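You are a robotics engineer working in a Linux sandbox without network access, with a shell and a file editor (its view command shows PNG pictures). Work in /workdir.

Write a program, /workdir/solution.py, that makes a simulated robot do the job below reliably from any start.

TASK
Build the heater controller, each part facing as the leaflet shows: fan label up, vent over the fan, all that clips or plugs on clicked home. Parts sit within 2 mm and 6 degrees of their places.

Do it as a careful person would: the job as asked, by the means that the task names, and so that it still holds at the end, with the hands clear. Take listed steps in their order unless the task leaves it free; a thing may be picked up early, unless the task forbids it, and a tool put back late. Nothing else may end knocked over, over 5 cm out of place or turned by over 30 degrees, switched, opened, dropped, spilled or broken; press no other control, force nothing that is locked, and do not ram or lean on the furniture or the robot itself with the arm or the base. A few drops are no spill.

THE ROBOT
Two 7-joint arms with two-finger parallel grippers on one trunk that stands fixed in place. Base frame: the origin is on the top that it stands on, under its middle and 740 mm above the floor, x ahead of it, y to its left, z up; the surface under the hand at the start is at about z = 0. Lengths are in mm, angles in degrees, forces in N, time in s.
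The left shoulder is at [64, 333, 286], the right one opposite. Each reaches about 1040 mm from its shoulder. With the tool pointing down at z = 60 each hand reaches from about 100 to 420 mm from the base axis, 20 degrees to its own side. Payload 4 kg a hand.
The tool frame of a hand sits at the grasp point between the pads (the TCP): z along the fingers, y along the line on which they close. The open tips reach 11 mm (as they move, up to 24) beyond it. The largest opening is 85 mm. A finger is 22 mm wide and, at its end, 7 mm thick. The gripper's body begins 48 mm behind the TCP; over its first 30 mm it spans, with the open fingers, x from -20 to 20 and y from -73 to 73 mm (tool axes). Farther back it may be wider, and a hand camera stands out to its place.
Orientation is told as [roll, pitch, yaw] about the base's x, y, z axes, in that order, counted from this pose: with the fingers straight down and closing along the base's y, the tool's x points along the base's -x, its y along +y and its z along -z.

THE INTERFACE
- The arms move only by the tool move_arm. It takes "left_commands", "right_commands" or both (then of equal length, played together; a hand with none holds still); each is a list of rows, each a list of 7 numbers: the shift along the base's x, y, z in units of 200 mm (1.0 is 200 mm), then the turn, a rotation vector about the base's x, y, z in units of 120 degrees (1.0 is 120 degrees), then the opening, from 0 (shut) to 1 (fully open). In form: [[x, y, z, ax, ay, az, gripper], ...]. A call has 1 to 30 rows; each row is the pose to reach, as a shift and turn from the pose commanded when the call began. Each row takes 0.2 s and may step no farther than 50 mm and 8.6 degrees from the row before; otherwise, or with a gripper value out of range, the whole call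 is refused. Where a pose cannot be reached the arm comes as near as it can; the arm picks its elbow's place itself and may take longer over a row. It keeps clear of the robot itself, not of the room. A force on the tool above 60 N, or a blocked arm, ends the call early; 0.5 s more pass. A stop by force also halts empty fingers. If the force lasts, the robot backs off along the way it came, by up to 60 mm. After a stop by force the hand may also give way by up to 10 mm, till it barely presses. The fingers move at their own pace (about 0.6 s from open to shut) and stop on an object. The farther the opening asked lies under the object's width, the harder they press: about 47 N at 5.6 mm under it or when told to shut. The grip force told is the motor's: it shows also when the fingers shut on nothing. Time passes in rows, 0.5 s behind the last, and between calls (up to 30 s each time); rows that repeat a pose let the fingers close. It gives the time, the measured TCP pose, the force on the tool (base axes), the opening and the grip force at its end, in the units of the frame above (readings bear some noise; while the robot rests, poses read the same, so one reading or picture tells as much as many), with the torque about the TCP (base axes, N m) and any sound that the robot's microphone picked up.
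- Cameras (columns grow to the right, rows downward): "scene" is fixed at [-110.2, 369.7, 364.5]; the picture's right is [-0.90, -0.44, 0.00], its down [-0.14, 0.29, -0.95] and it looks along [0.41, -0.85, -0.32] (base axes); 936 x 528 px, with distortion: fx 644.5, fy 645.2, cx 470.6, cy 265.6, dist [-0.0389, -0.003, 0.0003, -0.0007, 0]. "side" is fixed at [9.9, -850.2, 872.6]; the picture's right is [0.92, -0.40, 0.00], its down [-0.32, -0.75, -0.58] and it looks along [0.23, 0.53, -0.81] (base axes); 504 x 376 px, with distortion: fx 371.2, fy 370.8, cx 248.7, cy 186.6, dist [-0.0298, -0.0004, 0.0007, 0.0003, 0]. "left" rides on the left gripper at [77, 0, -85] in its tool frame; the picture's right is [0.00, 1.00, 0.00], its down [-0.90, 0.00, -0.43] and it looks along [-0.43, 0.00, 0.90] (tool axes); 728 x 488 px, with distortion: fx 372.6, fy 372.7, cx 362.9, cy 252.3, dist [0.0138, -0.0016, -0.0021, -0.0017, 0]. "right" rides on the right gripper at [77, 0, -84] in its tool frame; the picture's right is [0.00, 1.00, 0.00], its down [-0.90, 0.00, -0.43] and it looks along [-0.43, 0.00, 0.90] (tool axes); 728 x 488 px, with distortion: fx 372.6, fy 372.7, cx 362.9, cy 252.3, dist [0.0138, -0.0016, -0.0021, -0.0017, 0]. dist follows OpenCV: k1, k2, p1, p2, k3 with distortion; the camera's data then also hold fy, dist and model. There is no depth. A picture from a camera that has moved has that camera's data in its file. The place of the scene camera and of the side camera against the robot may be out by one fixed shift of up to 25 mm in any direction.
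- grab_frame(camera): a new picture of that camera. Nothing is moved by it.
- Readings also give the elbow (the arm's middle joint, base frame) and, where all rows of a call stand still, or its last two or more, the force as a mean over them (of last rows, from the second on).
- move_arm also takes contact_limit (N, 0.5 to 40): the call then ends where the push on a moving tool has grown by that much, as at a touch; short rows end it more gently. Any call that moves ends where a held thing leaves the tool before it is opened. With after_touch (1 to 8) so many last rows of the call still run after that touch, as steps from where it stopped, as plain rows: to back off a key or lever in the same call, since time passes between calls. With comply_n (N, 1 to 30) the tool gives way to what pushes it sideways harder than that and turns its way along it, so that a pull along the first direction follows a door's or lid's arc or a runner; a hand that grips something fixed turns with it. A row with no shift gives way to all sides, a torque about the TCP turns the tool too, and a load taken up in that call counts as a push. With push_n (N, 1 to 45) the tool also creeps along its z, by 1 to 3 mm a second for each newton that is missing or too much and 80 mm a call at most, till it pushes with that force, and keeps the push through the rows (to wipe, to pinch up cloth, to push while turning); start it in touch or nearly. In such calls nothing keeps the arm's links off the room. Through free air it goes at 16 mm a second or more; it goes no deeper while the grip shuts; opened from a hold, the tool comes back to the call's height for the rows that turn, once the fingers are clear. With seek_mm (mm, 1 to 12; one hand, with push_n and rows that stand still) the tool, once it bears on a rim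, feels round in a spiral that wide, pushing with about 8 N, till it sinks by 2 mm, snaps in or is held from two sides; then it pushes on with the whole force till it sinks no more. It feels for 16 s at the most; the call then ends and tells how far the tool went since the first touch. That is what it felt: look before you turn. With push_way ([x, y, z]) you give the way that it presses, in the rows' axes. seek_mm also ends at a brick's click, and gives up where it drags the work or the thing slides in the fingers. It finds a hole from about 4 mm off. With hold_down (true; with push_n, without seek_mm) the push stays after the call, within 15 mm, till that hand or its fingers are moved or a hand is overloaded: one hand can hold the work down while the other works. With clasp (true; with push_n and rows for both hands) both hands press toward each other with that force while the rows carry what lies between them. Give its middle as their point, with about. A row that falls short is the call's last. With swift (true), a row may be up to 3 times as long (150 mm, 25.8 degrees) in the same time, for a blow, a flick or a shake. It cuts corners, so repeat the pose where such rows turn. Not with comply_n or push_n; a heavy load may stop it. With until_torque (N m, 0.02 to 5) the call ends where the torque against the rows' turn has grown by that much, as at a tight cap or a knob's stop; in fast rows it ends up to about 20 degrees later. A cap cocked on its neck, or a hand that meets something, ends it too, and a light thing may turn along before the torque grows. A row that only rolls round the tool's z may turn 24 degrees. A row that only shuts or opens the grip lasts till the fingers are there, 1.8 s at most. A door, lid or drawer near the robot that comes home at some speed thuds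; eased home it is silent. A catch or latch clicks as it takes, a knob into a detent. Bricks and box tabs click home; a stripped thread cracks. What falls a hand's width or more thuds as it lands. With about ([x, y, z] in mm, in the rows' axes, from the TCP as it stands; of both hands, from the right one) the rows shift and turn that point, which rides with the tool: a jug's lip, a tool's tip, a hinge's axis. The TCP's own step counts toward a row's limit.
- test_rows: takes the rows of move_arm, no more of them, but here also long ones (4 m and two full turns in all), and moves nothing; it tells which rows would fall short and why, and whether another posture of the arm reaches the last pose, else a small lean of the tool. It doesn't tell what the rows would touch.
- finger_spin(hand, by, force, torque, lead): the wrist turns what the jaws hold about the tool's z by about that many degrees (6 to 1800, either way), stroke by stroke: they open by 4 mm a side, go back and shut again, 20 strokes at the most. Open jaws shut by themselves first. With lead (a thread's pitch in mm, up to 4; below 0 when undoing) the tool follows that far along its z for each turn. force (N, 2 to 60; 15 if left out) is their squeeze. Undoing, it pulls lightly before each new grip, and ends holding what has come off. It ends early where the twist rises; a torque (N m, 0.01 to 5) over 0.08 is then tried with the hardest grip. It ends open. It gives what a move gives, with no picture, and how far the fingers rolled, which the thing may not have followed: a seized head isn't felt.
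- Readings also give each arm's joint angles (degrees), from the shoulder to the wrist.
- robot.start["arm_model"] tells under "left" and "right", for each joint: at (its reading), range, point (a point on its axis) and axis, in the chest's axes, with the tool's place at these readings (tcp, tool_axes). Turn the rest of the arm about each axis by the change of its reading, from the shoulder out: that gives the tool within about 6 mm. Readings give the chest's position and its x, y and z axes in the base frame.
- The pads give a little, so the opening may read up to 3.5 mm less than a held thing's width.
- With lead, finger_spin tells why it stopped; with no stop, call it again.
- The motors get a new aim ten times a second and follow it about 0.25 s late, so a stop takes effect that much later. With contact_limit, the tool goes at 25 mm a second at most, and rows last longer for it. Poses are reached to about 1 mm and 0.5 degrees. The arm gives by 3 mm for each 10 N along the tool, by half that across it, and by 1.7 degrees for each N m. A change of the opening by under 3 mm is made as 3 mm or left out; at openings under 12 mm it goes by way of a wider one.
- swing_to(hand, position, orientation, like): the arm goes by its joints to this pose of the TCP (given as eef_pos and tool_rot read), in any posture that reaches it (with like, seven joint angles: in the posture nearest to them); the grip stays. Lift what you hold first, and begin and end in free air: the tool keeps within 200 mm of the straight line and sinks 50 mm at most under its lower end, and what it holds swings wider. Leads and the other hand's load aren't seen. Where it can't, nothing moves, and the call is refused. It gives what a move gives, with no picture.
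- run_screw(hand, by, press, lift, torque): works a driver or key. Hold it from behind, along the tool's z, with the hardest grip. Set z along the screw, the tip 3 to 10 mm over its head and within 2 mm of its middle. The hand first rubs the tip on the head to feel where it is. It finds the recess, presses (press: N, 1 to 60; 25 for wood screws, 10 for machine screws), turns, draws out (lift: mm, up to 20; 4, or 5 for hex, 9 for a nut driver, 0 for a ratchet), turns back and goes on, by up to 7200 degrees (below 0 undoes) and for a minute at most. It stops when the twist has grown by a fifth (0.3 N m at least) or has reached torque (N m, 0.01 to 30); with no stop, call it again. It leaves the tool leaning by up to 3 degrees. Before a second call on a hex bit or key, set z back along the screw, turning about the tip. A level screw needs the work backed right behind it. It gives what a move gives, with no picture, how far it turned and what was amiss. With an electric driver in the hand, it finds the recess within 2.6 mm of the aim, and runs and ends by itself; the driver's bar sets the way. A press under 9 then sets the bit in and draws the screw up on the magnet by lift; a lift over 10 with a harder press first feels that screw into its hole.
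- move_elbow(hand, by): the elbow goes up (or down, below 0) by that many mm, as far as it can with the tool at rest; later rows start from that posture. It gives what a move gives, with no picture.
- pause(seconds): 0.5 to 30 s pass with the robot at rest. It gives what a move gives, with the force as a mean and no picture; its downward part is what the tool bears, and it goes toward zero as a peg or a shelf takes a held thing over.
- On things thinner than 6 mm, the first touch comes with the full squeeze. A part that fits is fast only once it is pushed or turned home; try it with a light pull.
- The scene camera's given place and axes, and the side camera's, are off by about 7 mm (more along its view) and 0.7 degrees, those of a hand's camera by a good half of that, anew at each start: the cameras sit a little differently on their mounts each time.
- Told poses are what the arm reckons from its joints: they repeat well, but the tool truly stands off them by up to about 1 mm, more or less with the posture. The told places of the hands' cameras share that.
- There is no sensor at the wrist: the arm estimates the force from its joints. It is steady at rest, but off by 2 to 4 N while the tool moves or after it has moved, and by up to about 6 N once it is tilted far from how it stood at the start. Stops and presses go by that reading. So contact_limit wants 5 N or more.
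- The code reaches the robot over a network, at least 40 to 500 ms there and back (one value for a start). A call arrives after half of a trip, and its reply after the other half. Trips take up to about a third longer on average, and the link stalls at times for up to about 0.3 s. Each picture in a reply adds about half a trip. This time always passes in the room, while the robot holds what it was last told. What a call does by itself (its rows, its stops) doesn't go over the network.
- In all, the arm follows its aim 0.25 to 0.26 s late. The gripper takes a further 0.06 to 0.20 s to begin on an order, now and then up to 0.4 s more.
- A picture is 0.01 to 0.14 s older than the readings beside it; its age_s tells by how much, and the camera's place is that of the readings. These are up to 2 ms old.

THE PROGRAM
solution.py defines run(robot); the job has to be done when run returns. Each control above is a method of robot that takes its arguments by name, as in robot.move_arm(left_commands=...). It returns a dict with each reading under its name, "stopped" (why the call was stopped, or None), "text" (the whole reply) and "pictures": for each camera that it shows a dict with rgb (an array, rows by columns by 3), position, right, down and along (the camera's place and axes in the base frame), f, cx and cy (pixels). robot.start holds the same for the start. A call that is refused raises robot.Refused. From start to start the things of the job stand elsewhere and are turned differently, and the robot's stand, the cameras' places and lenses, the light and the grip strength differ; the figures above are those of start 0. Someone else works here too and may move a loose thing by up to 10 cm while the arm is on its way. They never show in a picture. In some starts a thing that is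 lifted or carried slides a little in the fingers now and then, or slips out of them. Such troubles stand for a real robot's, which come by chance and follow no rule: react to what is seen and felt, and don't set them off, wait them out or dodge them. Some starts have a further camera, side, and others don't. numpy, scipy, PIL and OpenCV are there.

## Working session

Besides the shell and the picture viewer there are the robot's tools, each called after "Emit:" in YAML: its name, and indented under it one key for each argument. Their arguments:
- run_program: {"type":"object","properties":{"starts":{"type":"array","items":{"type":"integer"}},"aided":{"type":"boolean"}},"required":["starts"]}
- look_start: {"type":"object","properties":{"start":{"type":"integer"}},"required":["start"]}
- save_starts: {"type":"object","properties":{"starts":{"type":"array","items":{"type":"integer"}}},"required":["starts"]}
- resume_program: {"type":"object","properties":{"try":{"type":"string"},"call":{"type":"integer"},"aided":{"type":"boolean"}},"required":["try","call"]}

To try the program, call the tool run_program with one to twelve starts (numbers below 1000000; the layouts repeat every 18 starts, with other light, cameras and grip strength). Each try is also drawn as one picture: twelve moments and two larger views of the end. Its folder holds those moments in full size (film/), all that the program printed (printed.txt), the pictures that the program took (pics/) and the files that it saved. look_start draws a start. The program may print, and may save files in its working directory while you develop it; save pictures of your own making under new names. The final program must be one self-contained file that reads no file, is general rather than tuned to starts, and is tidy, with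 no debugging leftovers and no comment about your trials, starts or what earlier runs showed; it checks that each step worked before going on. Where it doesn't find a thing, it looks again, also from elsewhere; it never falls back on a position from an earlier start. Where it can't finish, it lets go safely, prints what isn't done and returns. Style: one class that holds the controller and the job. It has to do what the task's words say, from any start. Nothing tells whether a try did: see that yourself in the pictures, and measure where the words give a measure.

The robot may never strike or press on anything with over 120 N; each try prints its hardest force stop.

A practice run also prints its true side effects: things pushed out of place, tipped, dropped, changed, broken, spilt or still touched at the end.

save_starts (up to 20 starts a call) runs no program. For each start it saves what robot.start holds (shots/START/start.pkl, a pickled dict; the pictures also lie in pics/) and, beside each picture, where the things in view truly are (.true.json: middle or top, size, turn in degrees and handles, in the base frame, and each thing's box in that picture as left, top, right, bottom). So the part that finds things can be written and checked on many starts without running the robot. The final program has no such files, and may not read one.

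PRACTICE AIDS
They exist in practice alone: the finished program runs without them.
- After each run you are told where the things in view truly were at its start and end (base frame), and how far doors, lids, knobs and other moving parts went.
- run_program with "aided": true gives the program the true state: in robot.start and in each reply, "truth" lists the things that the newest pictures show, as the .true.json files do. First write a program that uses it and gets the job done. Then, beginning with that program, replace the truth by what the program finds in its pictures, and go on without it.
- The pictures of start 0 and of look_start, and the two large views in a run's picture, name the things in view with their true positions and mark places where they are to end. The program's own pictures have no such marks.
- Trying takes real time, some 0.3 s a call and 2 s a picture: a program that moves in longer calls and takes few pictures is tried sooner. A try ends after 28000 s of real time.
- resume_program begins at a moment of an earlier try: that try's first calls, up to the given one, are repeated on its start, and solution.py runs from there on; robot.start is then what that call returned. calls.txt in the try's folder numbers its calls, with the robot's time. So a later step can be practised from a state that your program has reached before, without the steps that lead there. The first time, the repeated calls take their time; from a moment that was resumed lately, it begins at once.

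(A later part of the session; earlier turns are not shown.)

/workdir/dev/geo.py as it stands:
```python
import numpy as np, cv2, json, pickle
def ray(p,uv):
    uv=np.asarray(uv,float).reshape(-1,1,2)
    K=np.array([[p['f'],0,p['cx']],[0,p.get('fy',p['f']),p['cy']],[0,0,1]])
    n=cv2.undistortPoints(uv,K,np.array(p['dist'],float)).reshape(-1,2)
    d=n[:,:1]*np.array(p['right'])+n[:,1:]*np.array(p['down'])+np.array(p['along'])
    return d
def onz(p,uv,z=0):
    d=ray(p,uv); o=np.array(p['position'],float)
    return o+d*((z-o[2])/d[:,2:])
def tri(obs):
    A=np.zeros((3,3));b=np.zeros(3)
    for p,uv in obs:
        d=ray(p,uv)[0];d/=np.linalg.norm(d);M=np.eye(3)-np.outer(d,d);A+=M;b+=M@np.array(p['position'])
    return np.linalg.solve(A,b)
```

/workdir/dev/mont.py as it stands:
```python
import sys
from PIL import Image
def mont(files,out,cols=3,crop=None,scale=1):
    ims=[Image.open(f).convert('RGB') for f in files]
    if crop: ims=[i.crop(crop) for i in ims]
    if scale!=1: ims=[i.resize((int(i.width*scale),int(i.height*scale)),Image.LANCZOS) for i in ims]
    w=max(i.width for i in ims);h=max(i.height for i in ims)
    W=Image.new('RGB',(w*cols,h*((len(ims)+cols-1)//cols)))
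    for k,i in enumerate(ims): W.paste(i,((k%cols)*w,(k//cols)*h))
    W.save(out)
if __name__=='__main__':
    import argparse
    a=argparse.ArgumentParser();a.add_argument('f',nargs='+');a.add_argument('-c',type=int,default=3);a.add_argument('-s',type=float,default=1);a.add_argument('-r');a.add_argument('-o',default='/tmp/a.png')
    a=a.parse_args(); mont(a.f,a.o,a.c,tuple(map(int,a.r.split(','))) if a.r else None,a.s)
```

View /tmp/b.png

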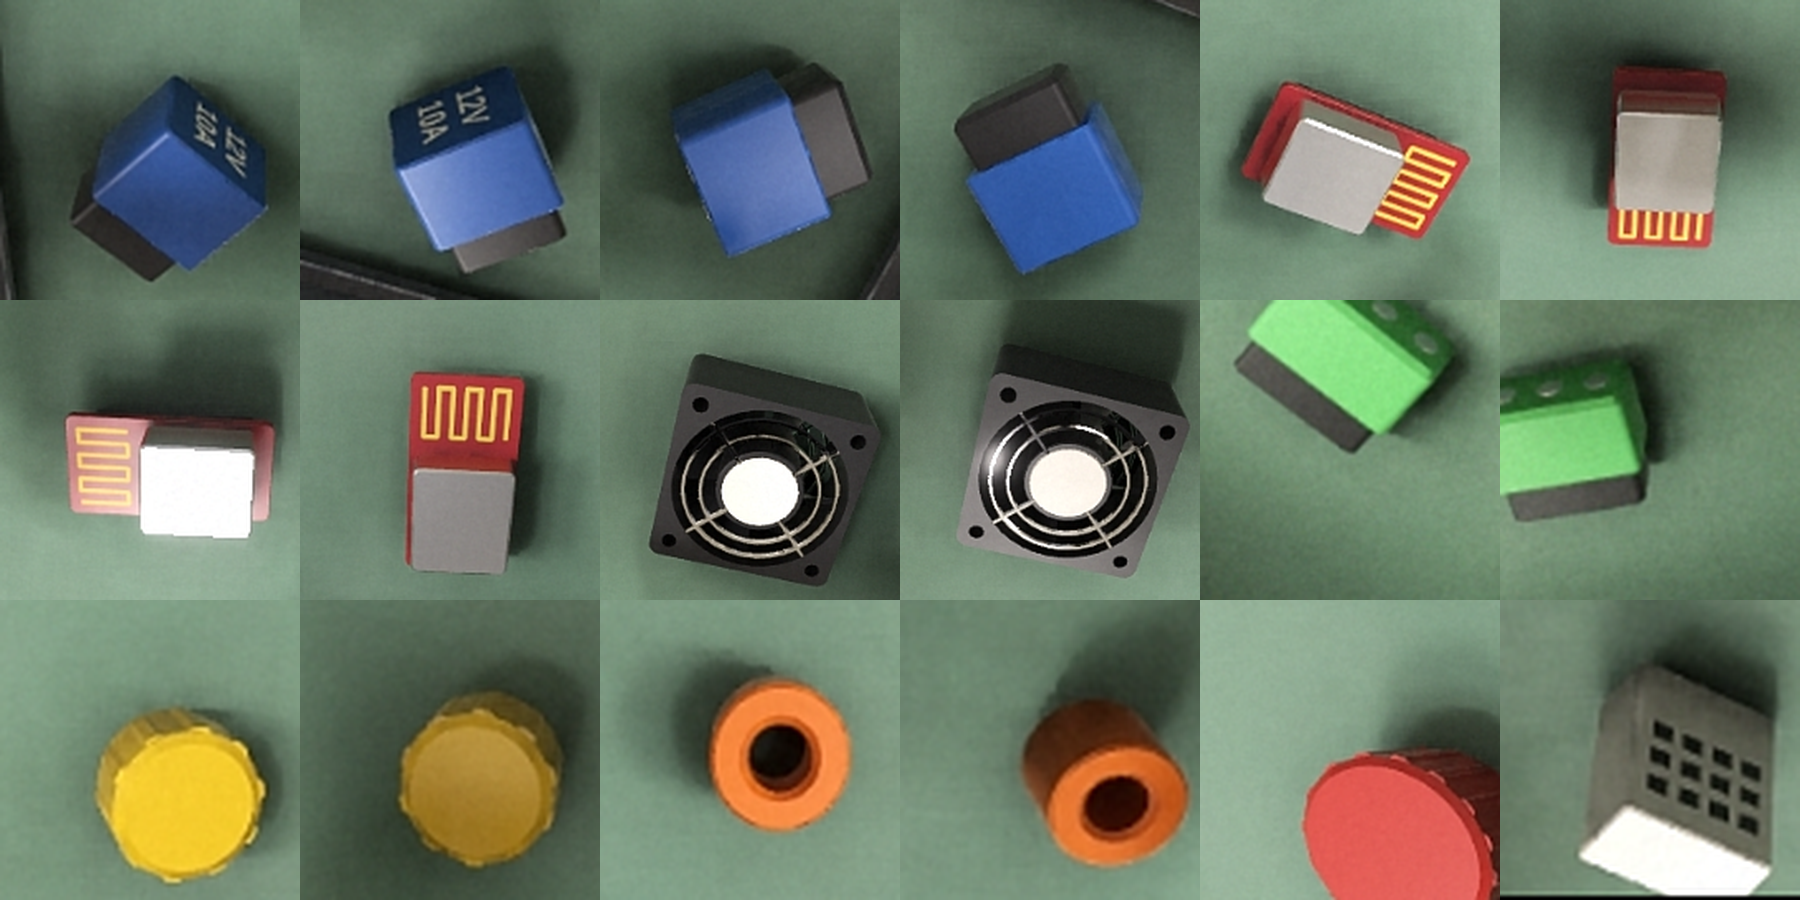

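View /tmp/a.png

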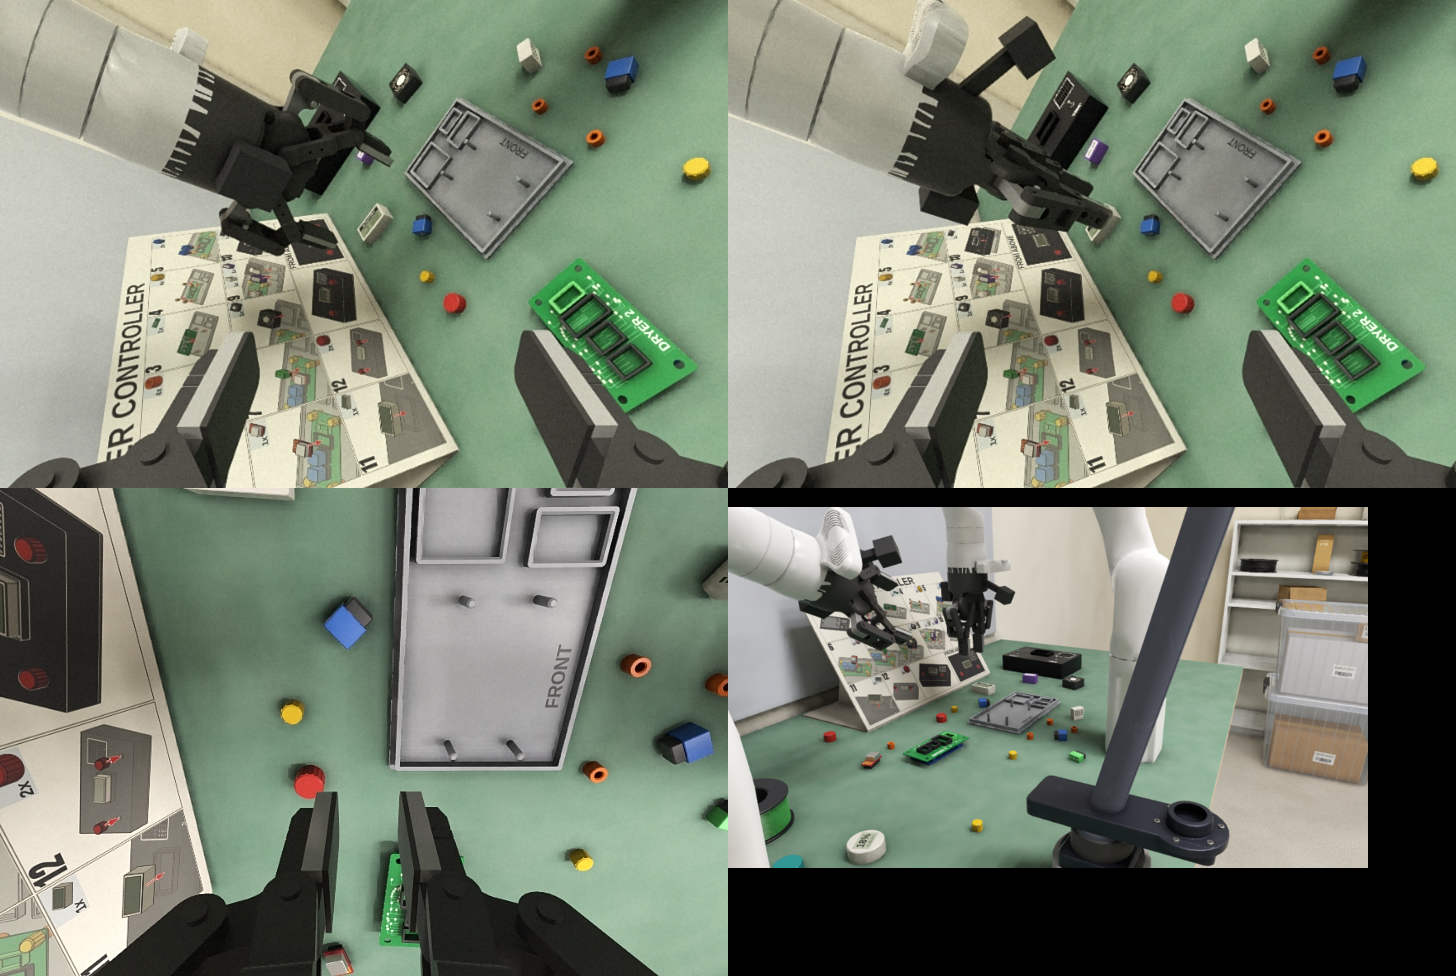

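```bash
cd /workdir
cat > dev/ba.py <<'E'
import sys,glob,pickle,numpy as np,cv2
from scipy.spatial.transform import Rotation as Rot
from scipy.optimize import least_squares
sys.path.insert(0,'dev'); from geo import *
fs=sorted(glob.glob('runs/003_start0/b*.pkl')+[f for f in glob.glob('runs/004_start0/*.pkl') if not any(k in f for k in('plug','hand'))]+glob.glob('runs/002_start0/leaf*.pkl'))
P=[pickle.load(open(f,'rb')) for f in fs]
sift=cv2.SIFT_create(1500,contrastThreshold=.03)
F=[]
for p in P:
    m=np.full((488,728),255,np.uint8); m[320:,:260]=0; m[320:,480:]=0
    if 'fing' in fs[len(F)]: m[290:]=0
    k,d=sift.detectAndCompute(cv2.cvtColor(p['rgb'],cv2.COLOR_RGB2GRAY),m); F.append((np.array([a.pt for a in k])-.25,d))
M=[]
bf=cv2.BFMatcher()
for i in range(len(P)):
    for j in range(i):
        if np.linalg.norm(P[i]['position']-P[j]['position'])<30: continue
        mm=[a for a,b in bf.knnMatch(F[i][1],F[j][1],k=2) if a.distance<.7*b.distance]
        if len(mm)<5: continue
        a=F[i][0][[m.queryIdx for m in mm]]; b=F[j][0][[m.trainIdx for m in mm]]
        da=ray(P[i],a);db=ray(P[j],b);n=np.cross(da,db);n/=np.linalg.norm(n,axis=1,keepdims=True)
        ok=np.abs(n@(P[i]['position']-P[j]['position']))<8
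        if ok.sum()>=5: M.append((i,j,a[ok],b[ok]))
print(len(M),sum(len(m[2]) for m in M))
def cam(p,x):
    R=np.array([p['right'],p['down'],p['along']]).T; q=dict(p)
    q['position']=p['position']+R@x[:3]; R=R@Rot.from_rotvec(x[3:6],degrees=True).as_matrix()
    q['right'],q['down'],q['along']=R.T
    if len(x)>6: q['f']=p['f']+x[6];q['fy']=p['fy']+x[6];q['cx']=p['cx']+x[7];q['cy']=p['cy']+x[8];q['dist']=p['dist']+np.array([x[9]/100,0,0,0,0])
    return q
def res(x):
    C=[cam(p,x) for p in P];o=[]
    for i,j,a,b in M:
        da=ray(C[i],a);db=ray(C[j],b);n=np.cross(da,db);n/=np.linalg.norm(n,axis=1,keepdims=True)
        o.append(n@(C[i]['position']-C[j]['position']))
    return np.concatenate(o)
for n in (6,10):
    r=least_squares(res,np.zeros(n),loss='soft_l1',f_scale=.3); r=least_squares(res,r.x,loss='cauchy',f_scale=.3)
    print(r.x.round(2),np.median(np.abs(r.fun)))
E
python3 dev/ba.py; python3 - <<E
import pickle,numpy as np
for i in (0,1,2,18//2):
    d=pickle.load(open(f'/workdir/shots/{i}/start.pkl','rb'))
    for h in('left','right'):
        p=d['pictures'][h]; print(i,h,p['f'],p['fy'],p['cx'],p['cy'],p['dist'],(p['position']-d[h+'_eef_pos']).round(1),p['along'])
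E
```

```text
265 7526
[-1.82 -2.89  3.75 -0.14  0.04  0.29] 0.18056659246020668
[-1.92 -3.11  3.84 -0.05  0.01  0.29  0.1  -0.39 -1.07 -0.03] 0.1761706363171947
0 left 372.6 372.7 362.9 252.3 [ 0.0138 -0.0016 -0.0021 -0.0017  0.    ] [-76.9  -0.4  84.2] [ 0.4325 -0.0028 -0.9016]
0 right 372.6 372.7 362.9 252.3 [ 0.0138 -0.0016 -0.0021 -0.0017  0.    ] [-76.9  -1.6  84.7] [ 4.313e-01 -9.000e-04 -9.022e-01]
1 left 372.6 372.7 362.9 252.3 [ 0.0138 -0.0016 -0.0021 -0.0017  0.    ] [-76.9  -0.5  84.4] [ 0.4305  0.0014 -0.9026]
1 right 372.6 372.7 362.9 252.3 [ 0.0138 -0.0016 -0.0021 -0.0017  0.    ] [-77.1  -1.2  84.6] [ 4.300e-01  5.000e-04 -9.029e-01]
2 left 372.6 372.7 362.9 252.3 [ 0.0138 -0.0016 -0.0021 -0.0017  0.    ] [-76.4   0.   84.1] [ 4.331e-01  1.000e-04 -9.013e-01]
2 right 372.6 372.7 362.9 252.3 [ 0.0138 -0.0016 -0.0021 -0.0017  0.    ] [-75.5  -0.7  84.8] [ 4.312e-01 -7.000e-04 -9.022e-01]
9 left 372.6 372.7 362.9 252.3 [ 0.0138 -0.0016 -0.0021 -0.0017  0.    ] [-77.1   0.2  84.4] [ 0.4307 -0.0024 -0.9024]
9 right 372.6 372.7 362.9 252.3 [ 0.0138 -0.0016 -0.0021 -0.0017  0.    ] [-76.5   0.4  81.7] [ 4.310e-01 -7.000e-04 -9.023e-01]
```

```bash
cd /workdir; cat >> dev/geo.py <<'E'
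from scipy.spatial.transform import Rotation as Rot
X0=np.array([-1.82,-2.89,3.75,-0.14,0.04,0.29])
def cam(p,x=X0):
    R=np.array([p['right'],p['down'],p['along']]).T; q=dict(p)
    q['position']=p['position']+R@x[:3]; R=R@Rot.from_rotvec(x[3:6],degrees=True).as_matrix()
    q['right'],q['down'],q['along']=R.T
    return q
def proj(p,X):
    R=np.array([p['right'],p['down'],p['along']]); c=(np.asarray(X,float).reshape(-1,3)-p['position'])@R.T
    K=np.array([[p['f'],0,p['cx']],[0,p['fy'],p['cy']],[0,0,1]])
    return cv2.projectPoints(c,np.zeros(3),np.zeros(3),K,np.array(p['dist'],float))[0].reshape(-1,2)
def load(f): return cam(pickle.load(open(f,'rb')))
def ortho(p,c,yaw,z,w,h,s=5,grid=10,gamma=1):
    u,v=np.meshgrid(np.arange(int(w*s))/s-w/2,h/2-np.arange(int(h*s))/s); a=np.radians(yaw)
    X=np.stack([c[0]+u*np.cos(a)-v*np.sin(a),c[1]+u*np.sin(a)+v*np.cos(a),u*0+z],-1)
    m=proj(p,X).reshape(u.shape+(2,)).astype(np.float32)
    im=cv2.remap(p['rgb'],m,None,cv2.INTER_CUBIC)
    im=(255*(im/255.)**gamma).astype(np.uint8)
    if grid:
        for g in range(-200,201,grid):
            x=int((g+w/2)*s);y=int((h/2-g)*s)
            cv2.line(im,(x,0),(x,8),(255,0,0));cv2.line(im,(0,y),(8,y),(255,0,0))
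            cv2.putText(im,str(g),(x-8,20),0,.35,(255,0,0));cv2.putText(im,str(g),(10,y+3),0,.35,(255,0,0))
            for g2 in range(-200,201,grid): cv2.circle(im,(x,int((h/2-g2)*s)),1,(255,0,0),-1)
    return im
E
python3 - <<'E'
import sys;sys.path.insert(0,'dev')
from geo import *
a=ortho(load('runs/003_start0/base3.pkl'),[325,-390],-90,10,200,130)
b=ortho(load('runs/003_start0/board3.pkl'),[357,-176],-94,21,120,70,s=8)
p=load('runs/004_start0/hood6.pkl');q=load('runs/004_start0/hood3.pkl')
s=1.25
for n,u,v in (('c_time',(212,732-610),(1233-910,455)),('c_heat',(819,771-610),(1199-910,2)),('shaftT',(316,842-610),(1290-910,419)),('shaftH',(708,866-610),(1289-910,117)),('frame',(424,887-610),(1323-910,352))):
    print(n,tri([(p,np.array(u)/s),(q,np.array(v)/s)]).round(1))
c=ortho(p,[420,-712],172,45,200,130,gamma=.6)
W=np.zeros((1300,2000,3),np.uint8);W[:650,:1000]=a;W[:560,1000:1960]=b;W[650:,:1000]=c
cv2.imwrite('/tmp/a.png',W[:650,:,::-1])
E
```

```text
c_time [ 338.4 -646.    44.8]
c_heat [ 522.4 -658.    42.3]
shaftT [ 366.6 -676.6   53.1]
shaftH [ 489.7 -685.2   52. ]
frame [ 399.1 -692.5   50.2]
```

View /tmp/a.png

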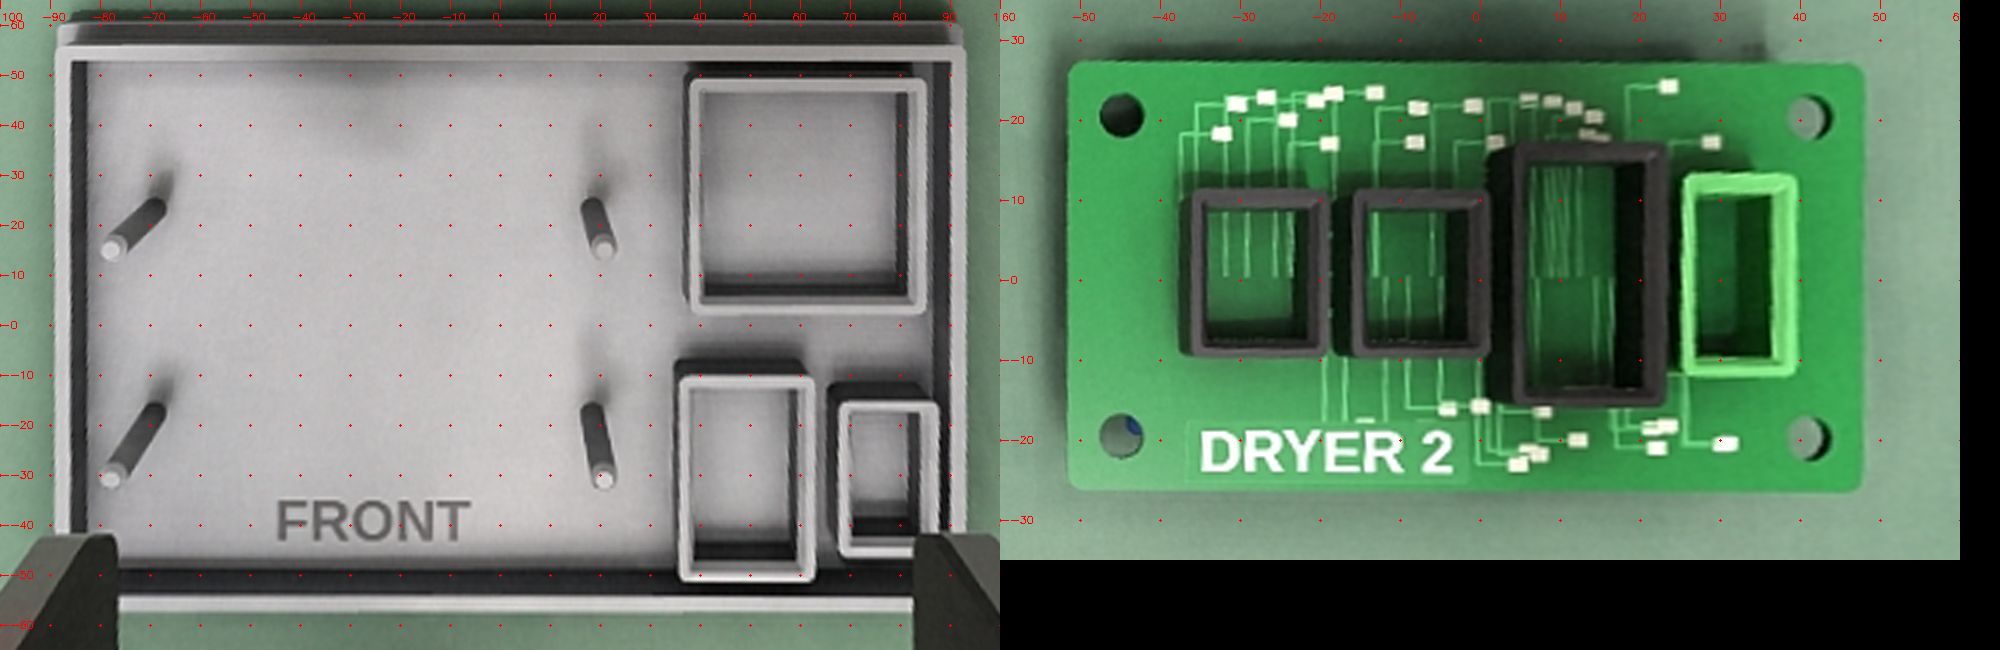

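```bash
cd /workdir; python3 dev/mont.py shots/{1,2,3,4,5,6,7,8,9,10,12,13,14,15,17}/pics/000_right.png shots/{2,8,10,14,16}/pics/000_left.png -c 5 -s 0.52; python3 - <<'E'
import cv2,numpy as np
for i in range(18):
    o=[]
    for h in('left','right'):
        im=cv2.imread(f'/workdir/shots/{i}/pics/000_{h}.png')[...,::-1].astype(float)
        m=(im[...,1]>im[...,0]*1.12)&(im[...,1]>im[...,2]*1.05)&(im[...,1]>50)
        g=im[...,1].astype(np.float32); n=(g-cv2.GaussianBlur(g,(0,0),2))[m]
        o.append((np.median(im[m],0),round(m.mean(),2),round(1.48*np.median(np.abs(n)),1)))
    print(i,*o[0],*o[1])
E
```

```text
0 [112. 143. 111.] 0.51 2.4 [130. 160. 133.] 0.47 1.6
1 [102. 127. 105.] 0.59 0.9 [ 93. 116.  95.] 0.52 1.5
2 [129. 159. 136.] 0.73 1.3 [115. 146. 125.] 0.35 1.6
3 [120. 145. 124.] 0.58 1.6 [114. 134. 116.] 0.59 0.8
4 [ 95. 120.  97.] 0.41 0.9 [ 91. 117.  99.] 0.46 1.2
5 [ 94. 123. 107.] 0.43 2.0 [102. 128. 109.] 0.43 1.3
6 [121. 151. 126.] 0.63 1.2 [126. 157. 129.] 0.63 2.4
7 [ 92. 122. 109.] 0.55 1.9 [107. 134. 117.] 0.42 1.0
8 [142. 179. 166.] 0.8 2.3 [108. 142. 130.] 0.47 1.3
9 [ 93. 121. 106.] 0.36 1.9 [103. 137. 122.] 0.59 1.0
10 [ 99. 129. 109.] 0.59 1.6 [ 86. 103.  85.] 0.36 1.4
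11 [110. 138. 117.] 0.63 2.0 [103. 131. 113.] 0.48 2.4
12 [ 88. 119. 106.] 0.42 0.8 [ 90. 122. 108.] 0.52 1.3
13 [ 94. 128. 117.] 0.59 0.9 [77. 99. 86.] 0.48 1.3
14 [100. 139. 121.] 0.49 1.8 [ 92. 118. 101.] 0.49 2.1
15 [ 97. 127. 108.] 0.66 0.9 [104. 138. 114.] 0.51 1.0
16 [103. 134. 113.] 0.54 1.2 [ 97. 124. 107.] 0.51 2.6
17 [118. 148. 123.] 0.68 1.1 [ 86. 109.  91.] 0.45 1.1
```

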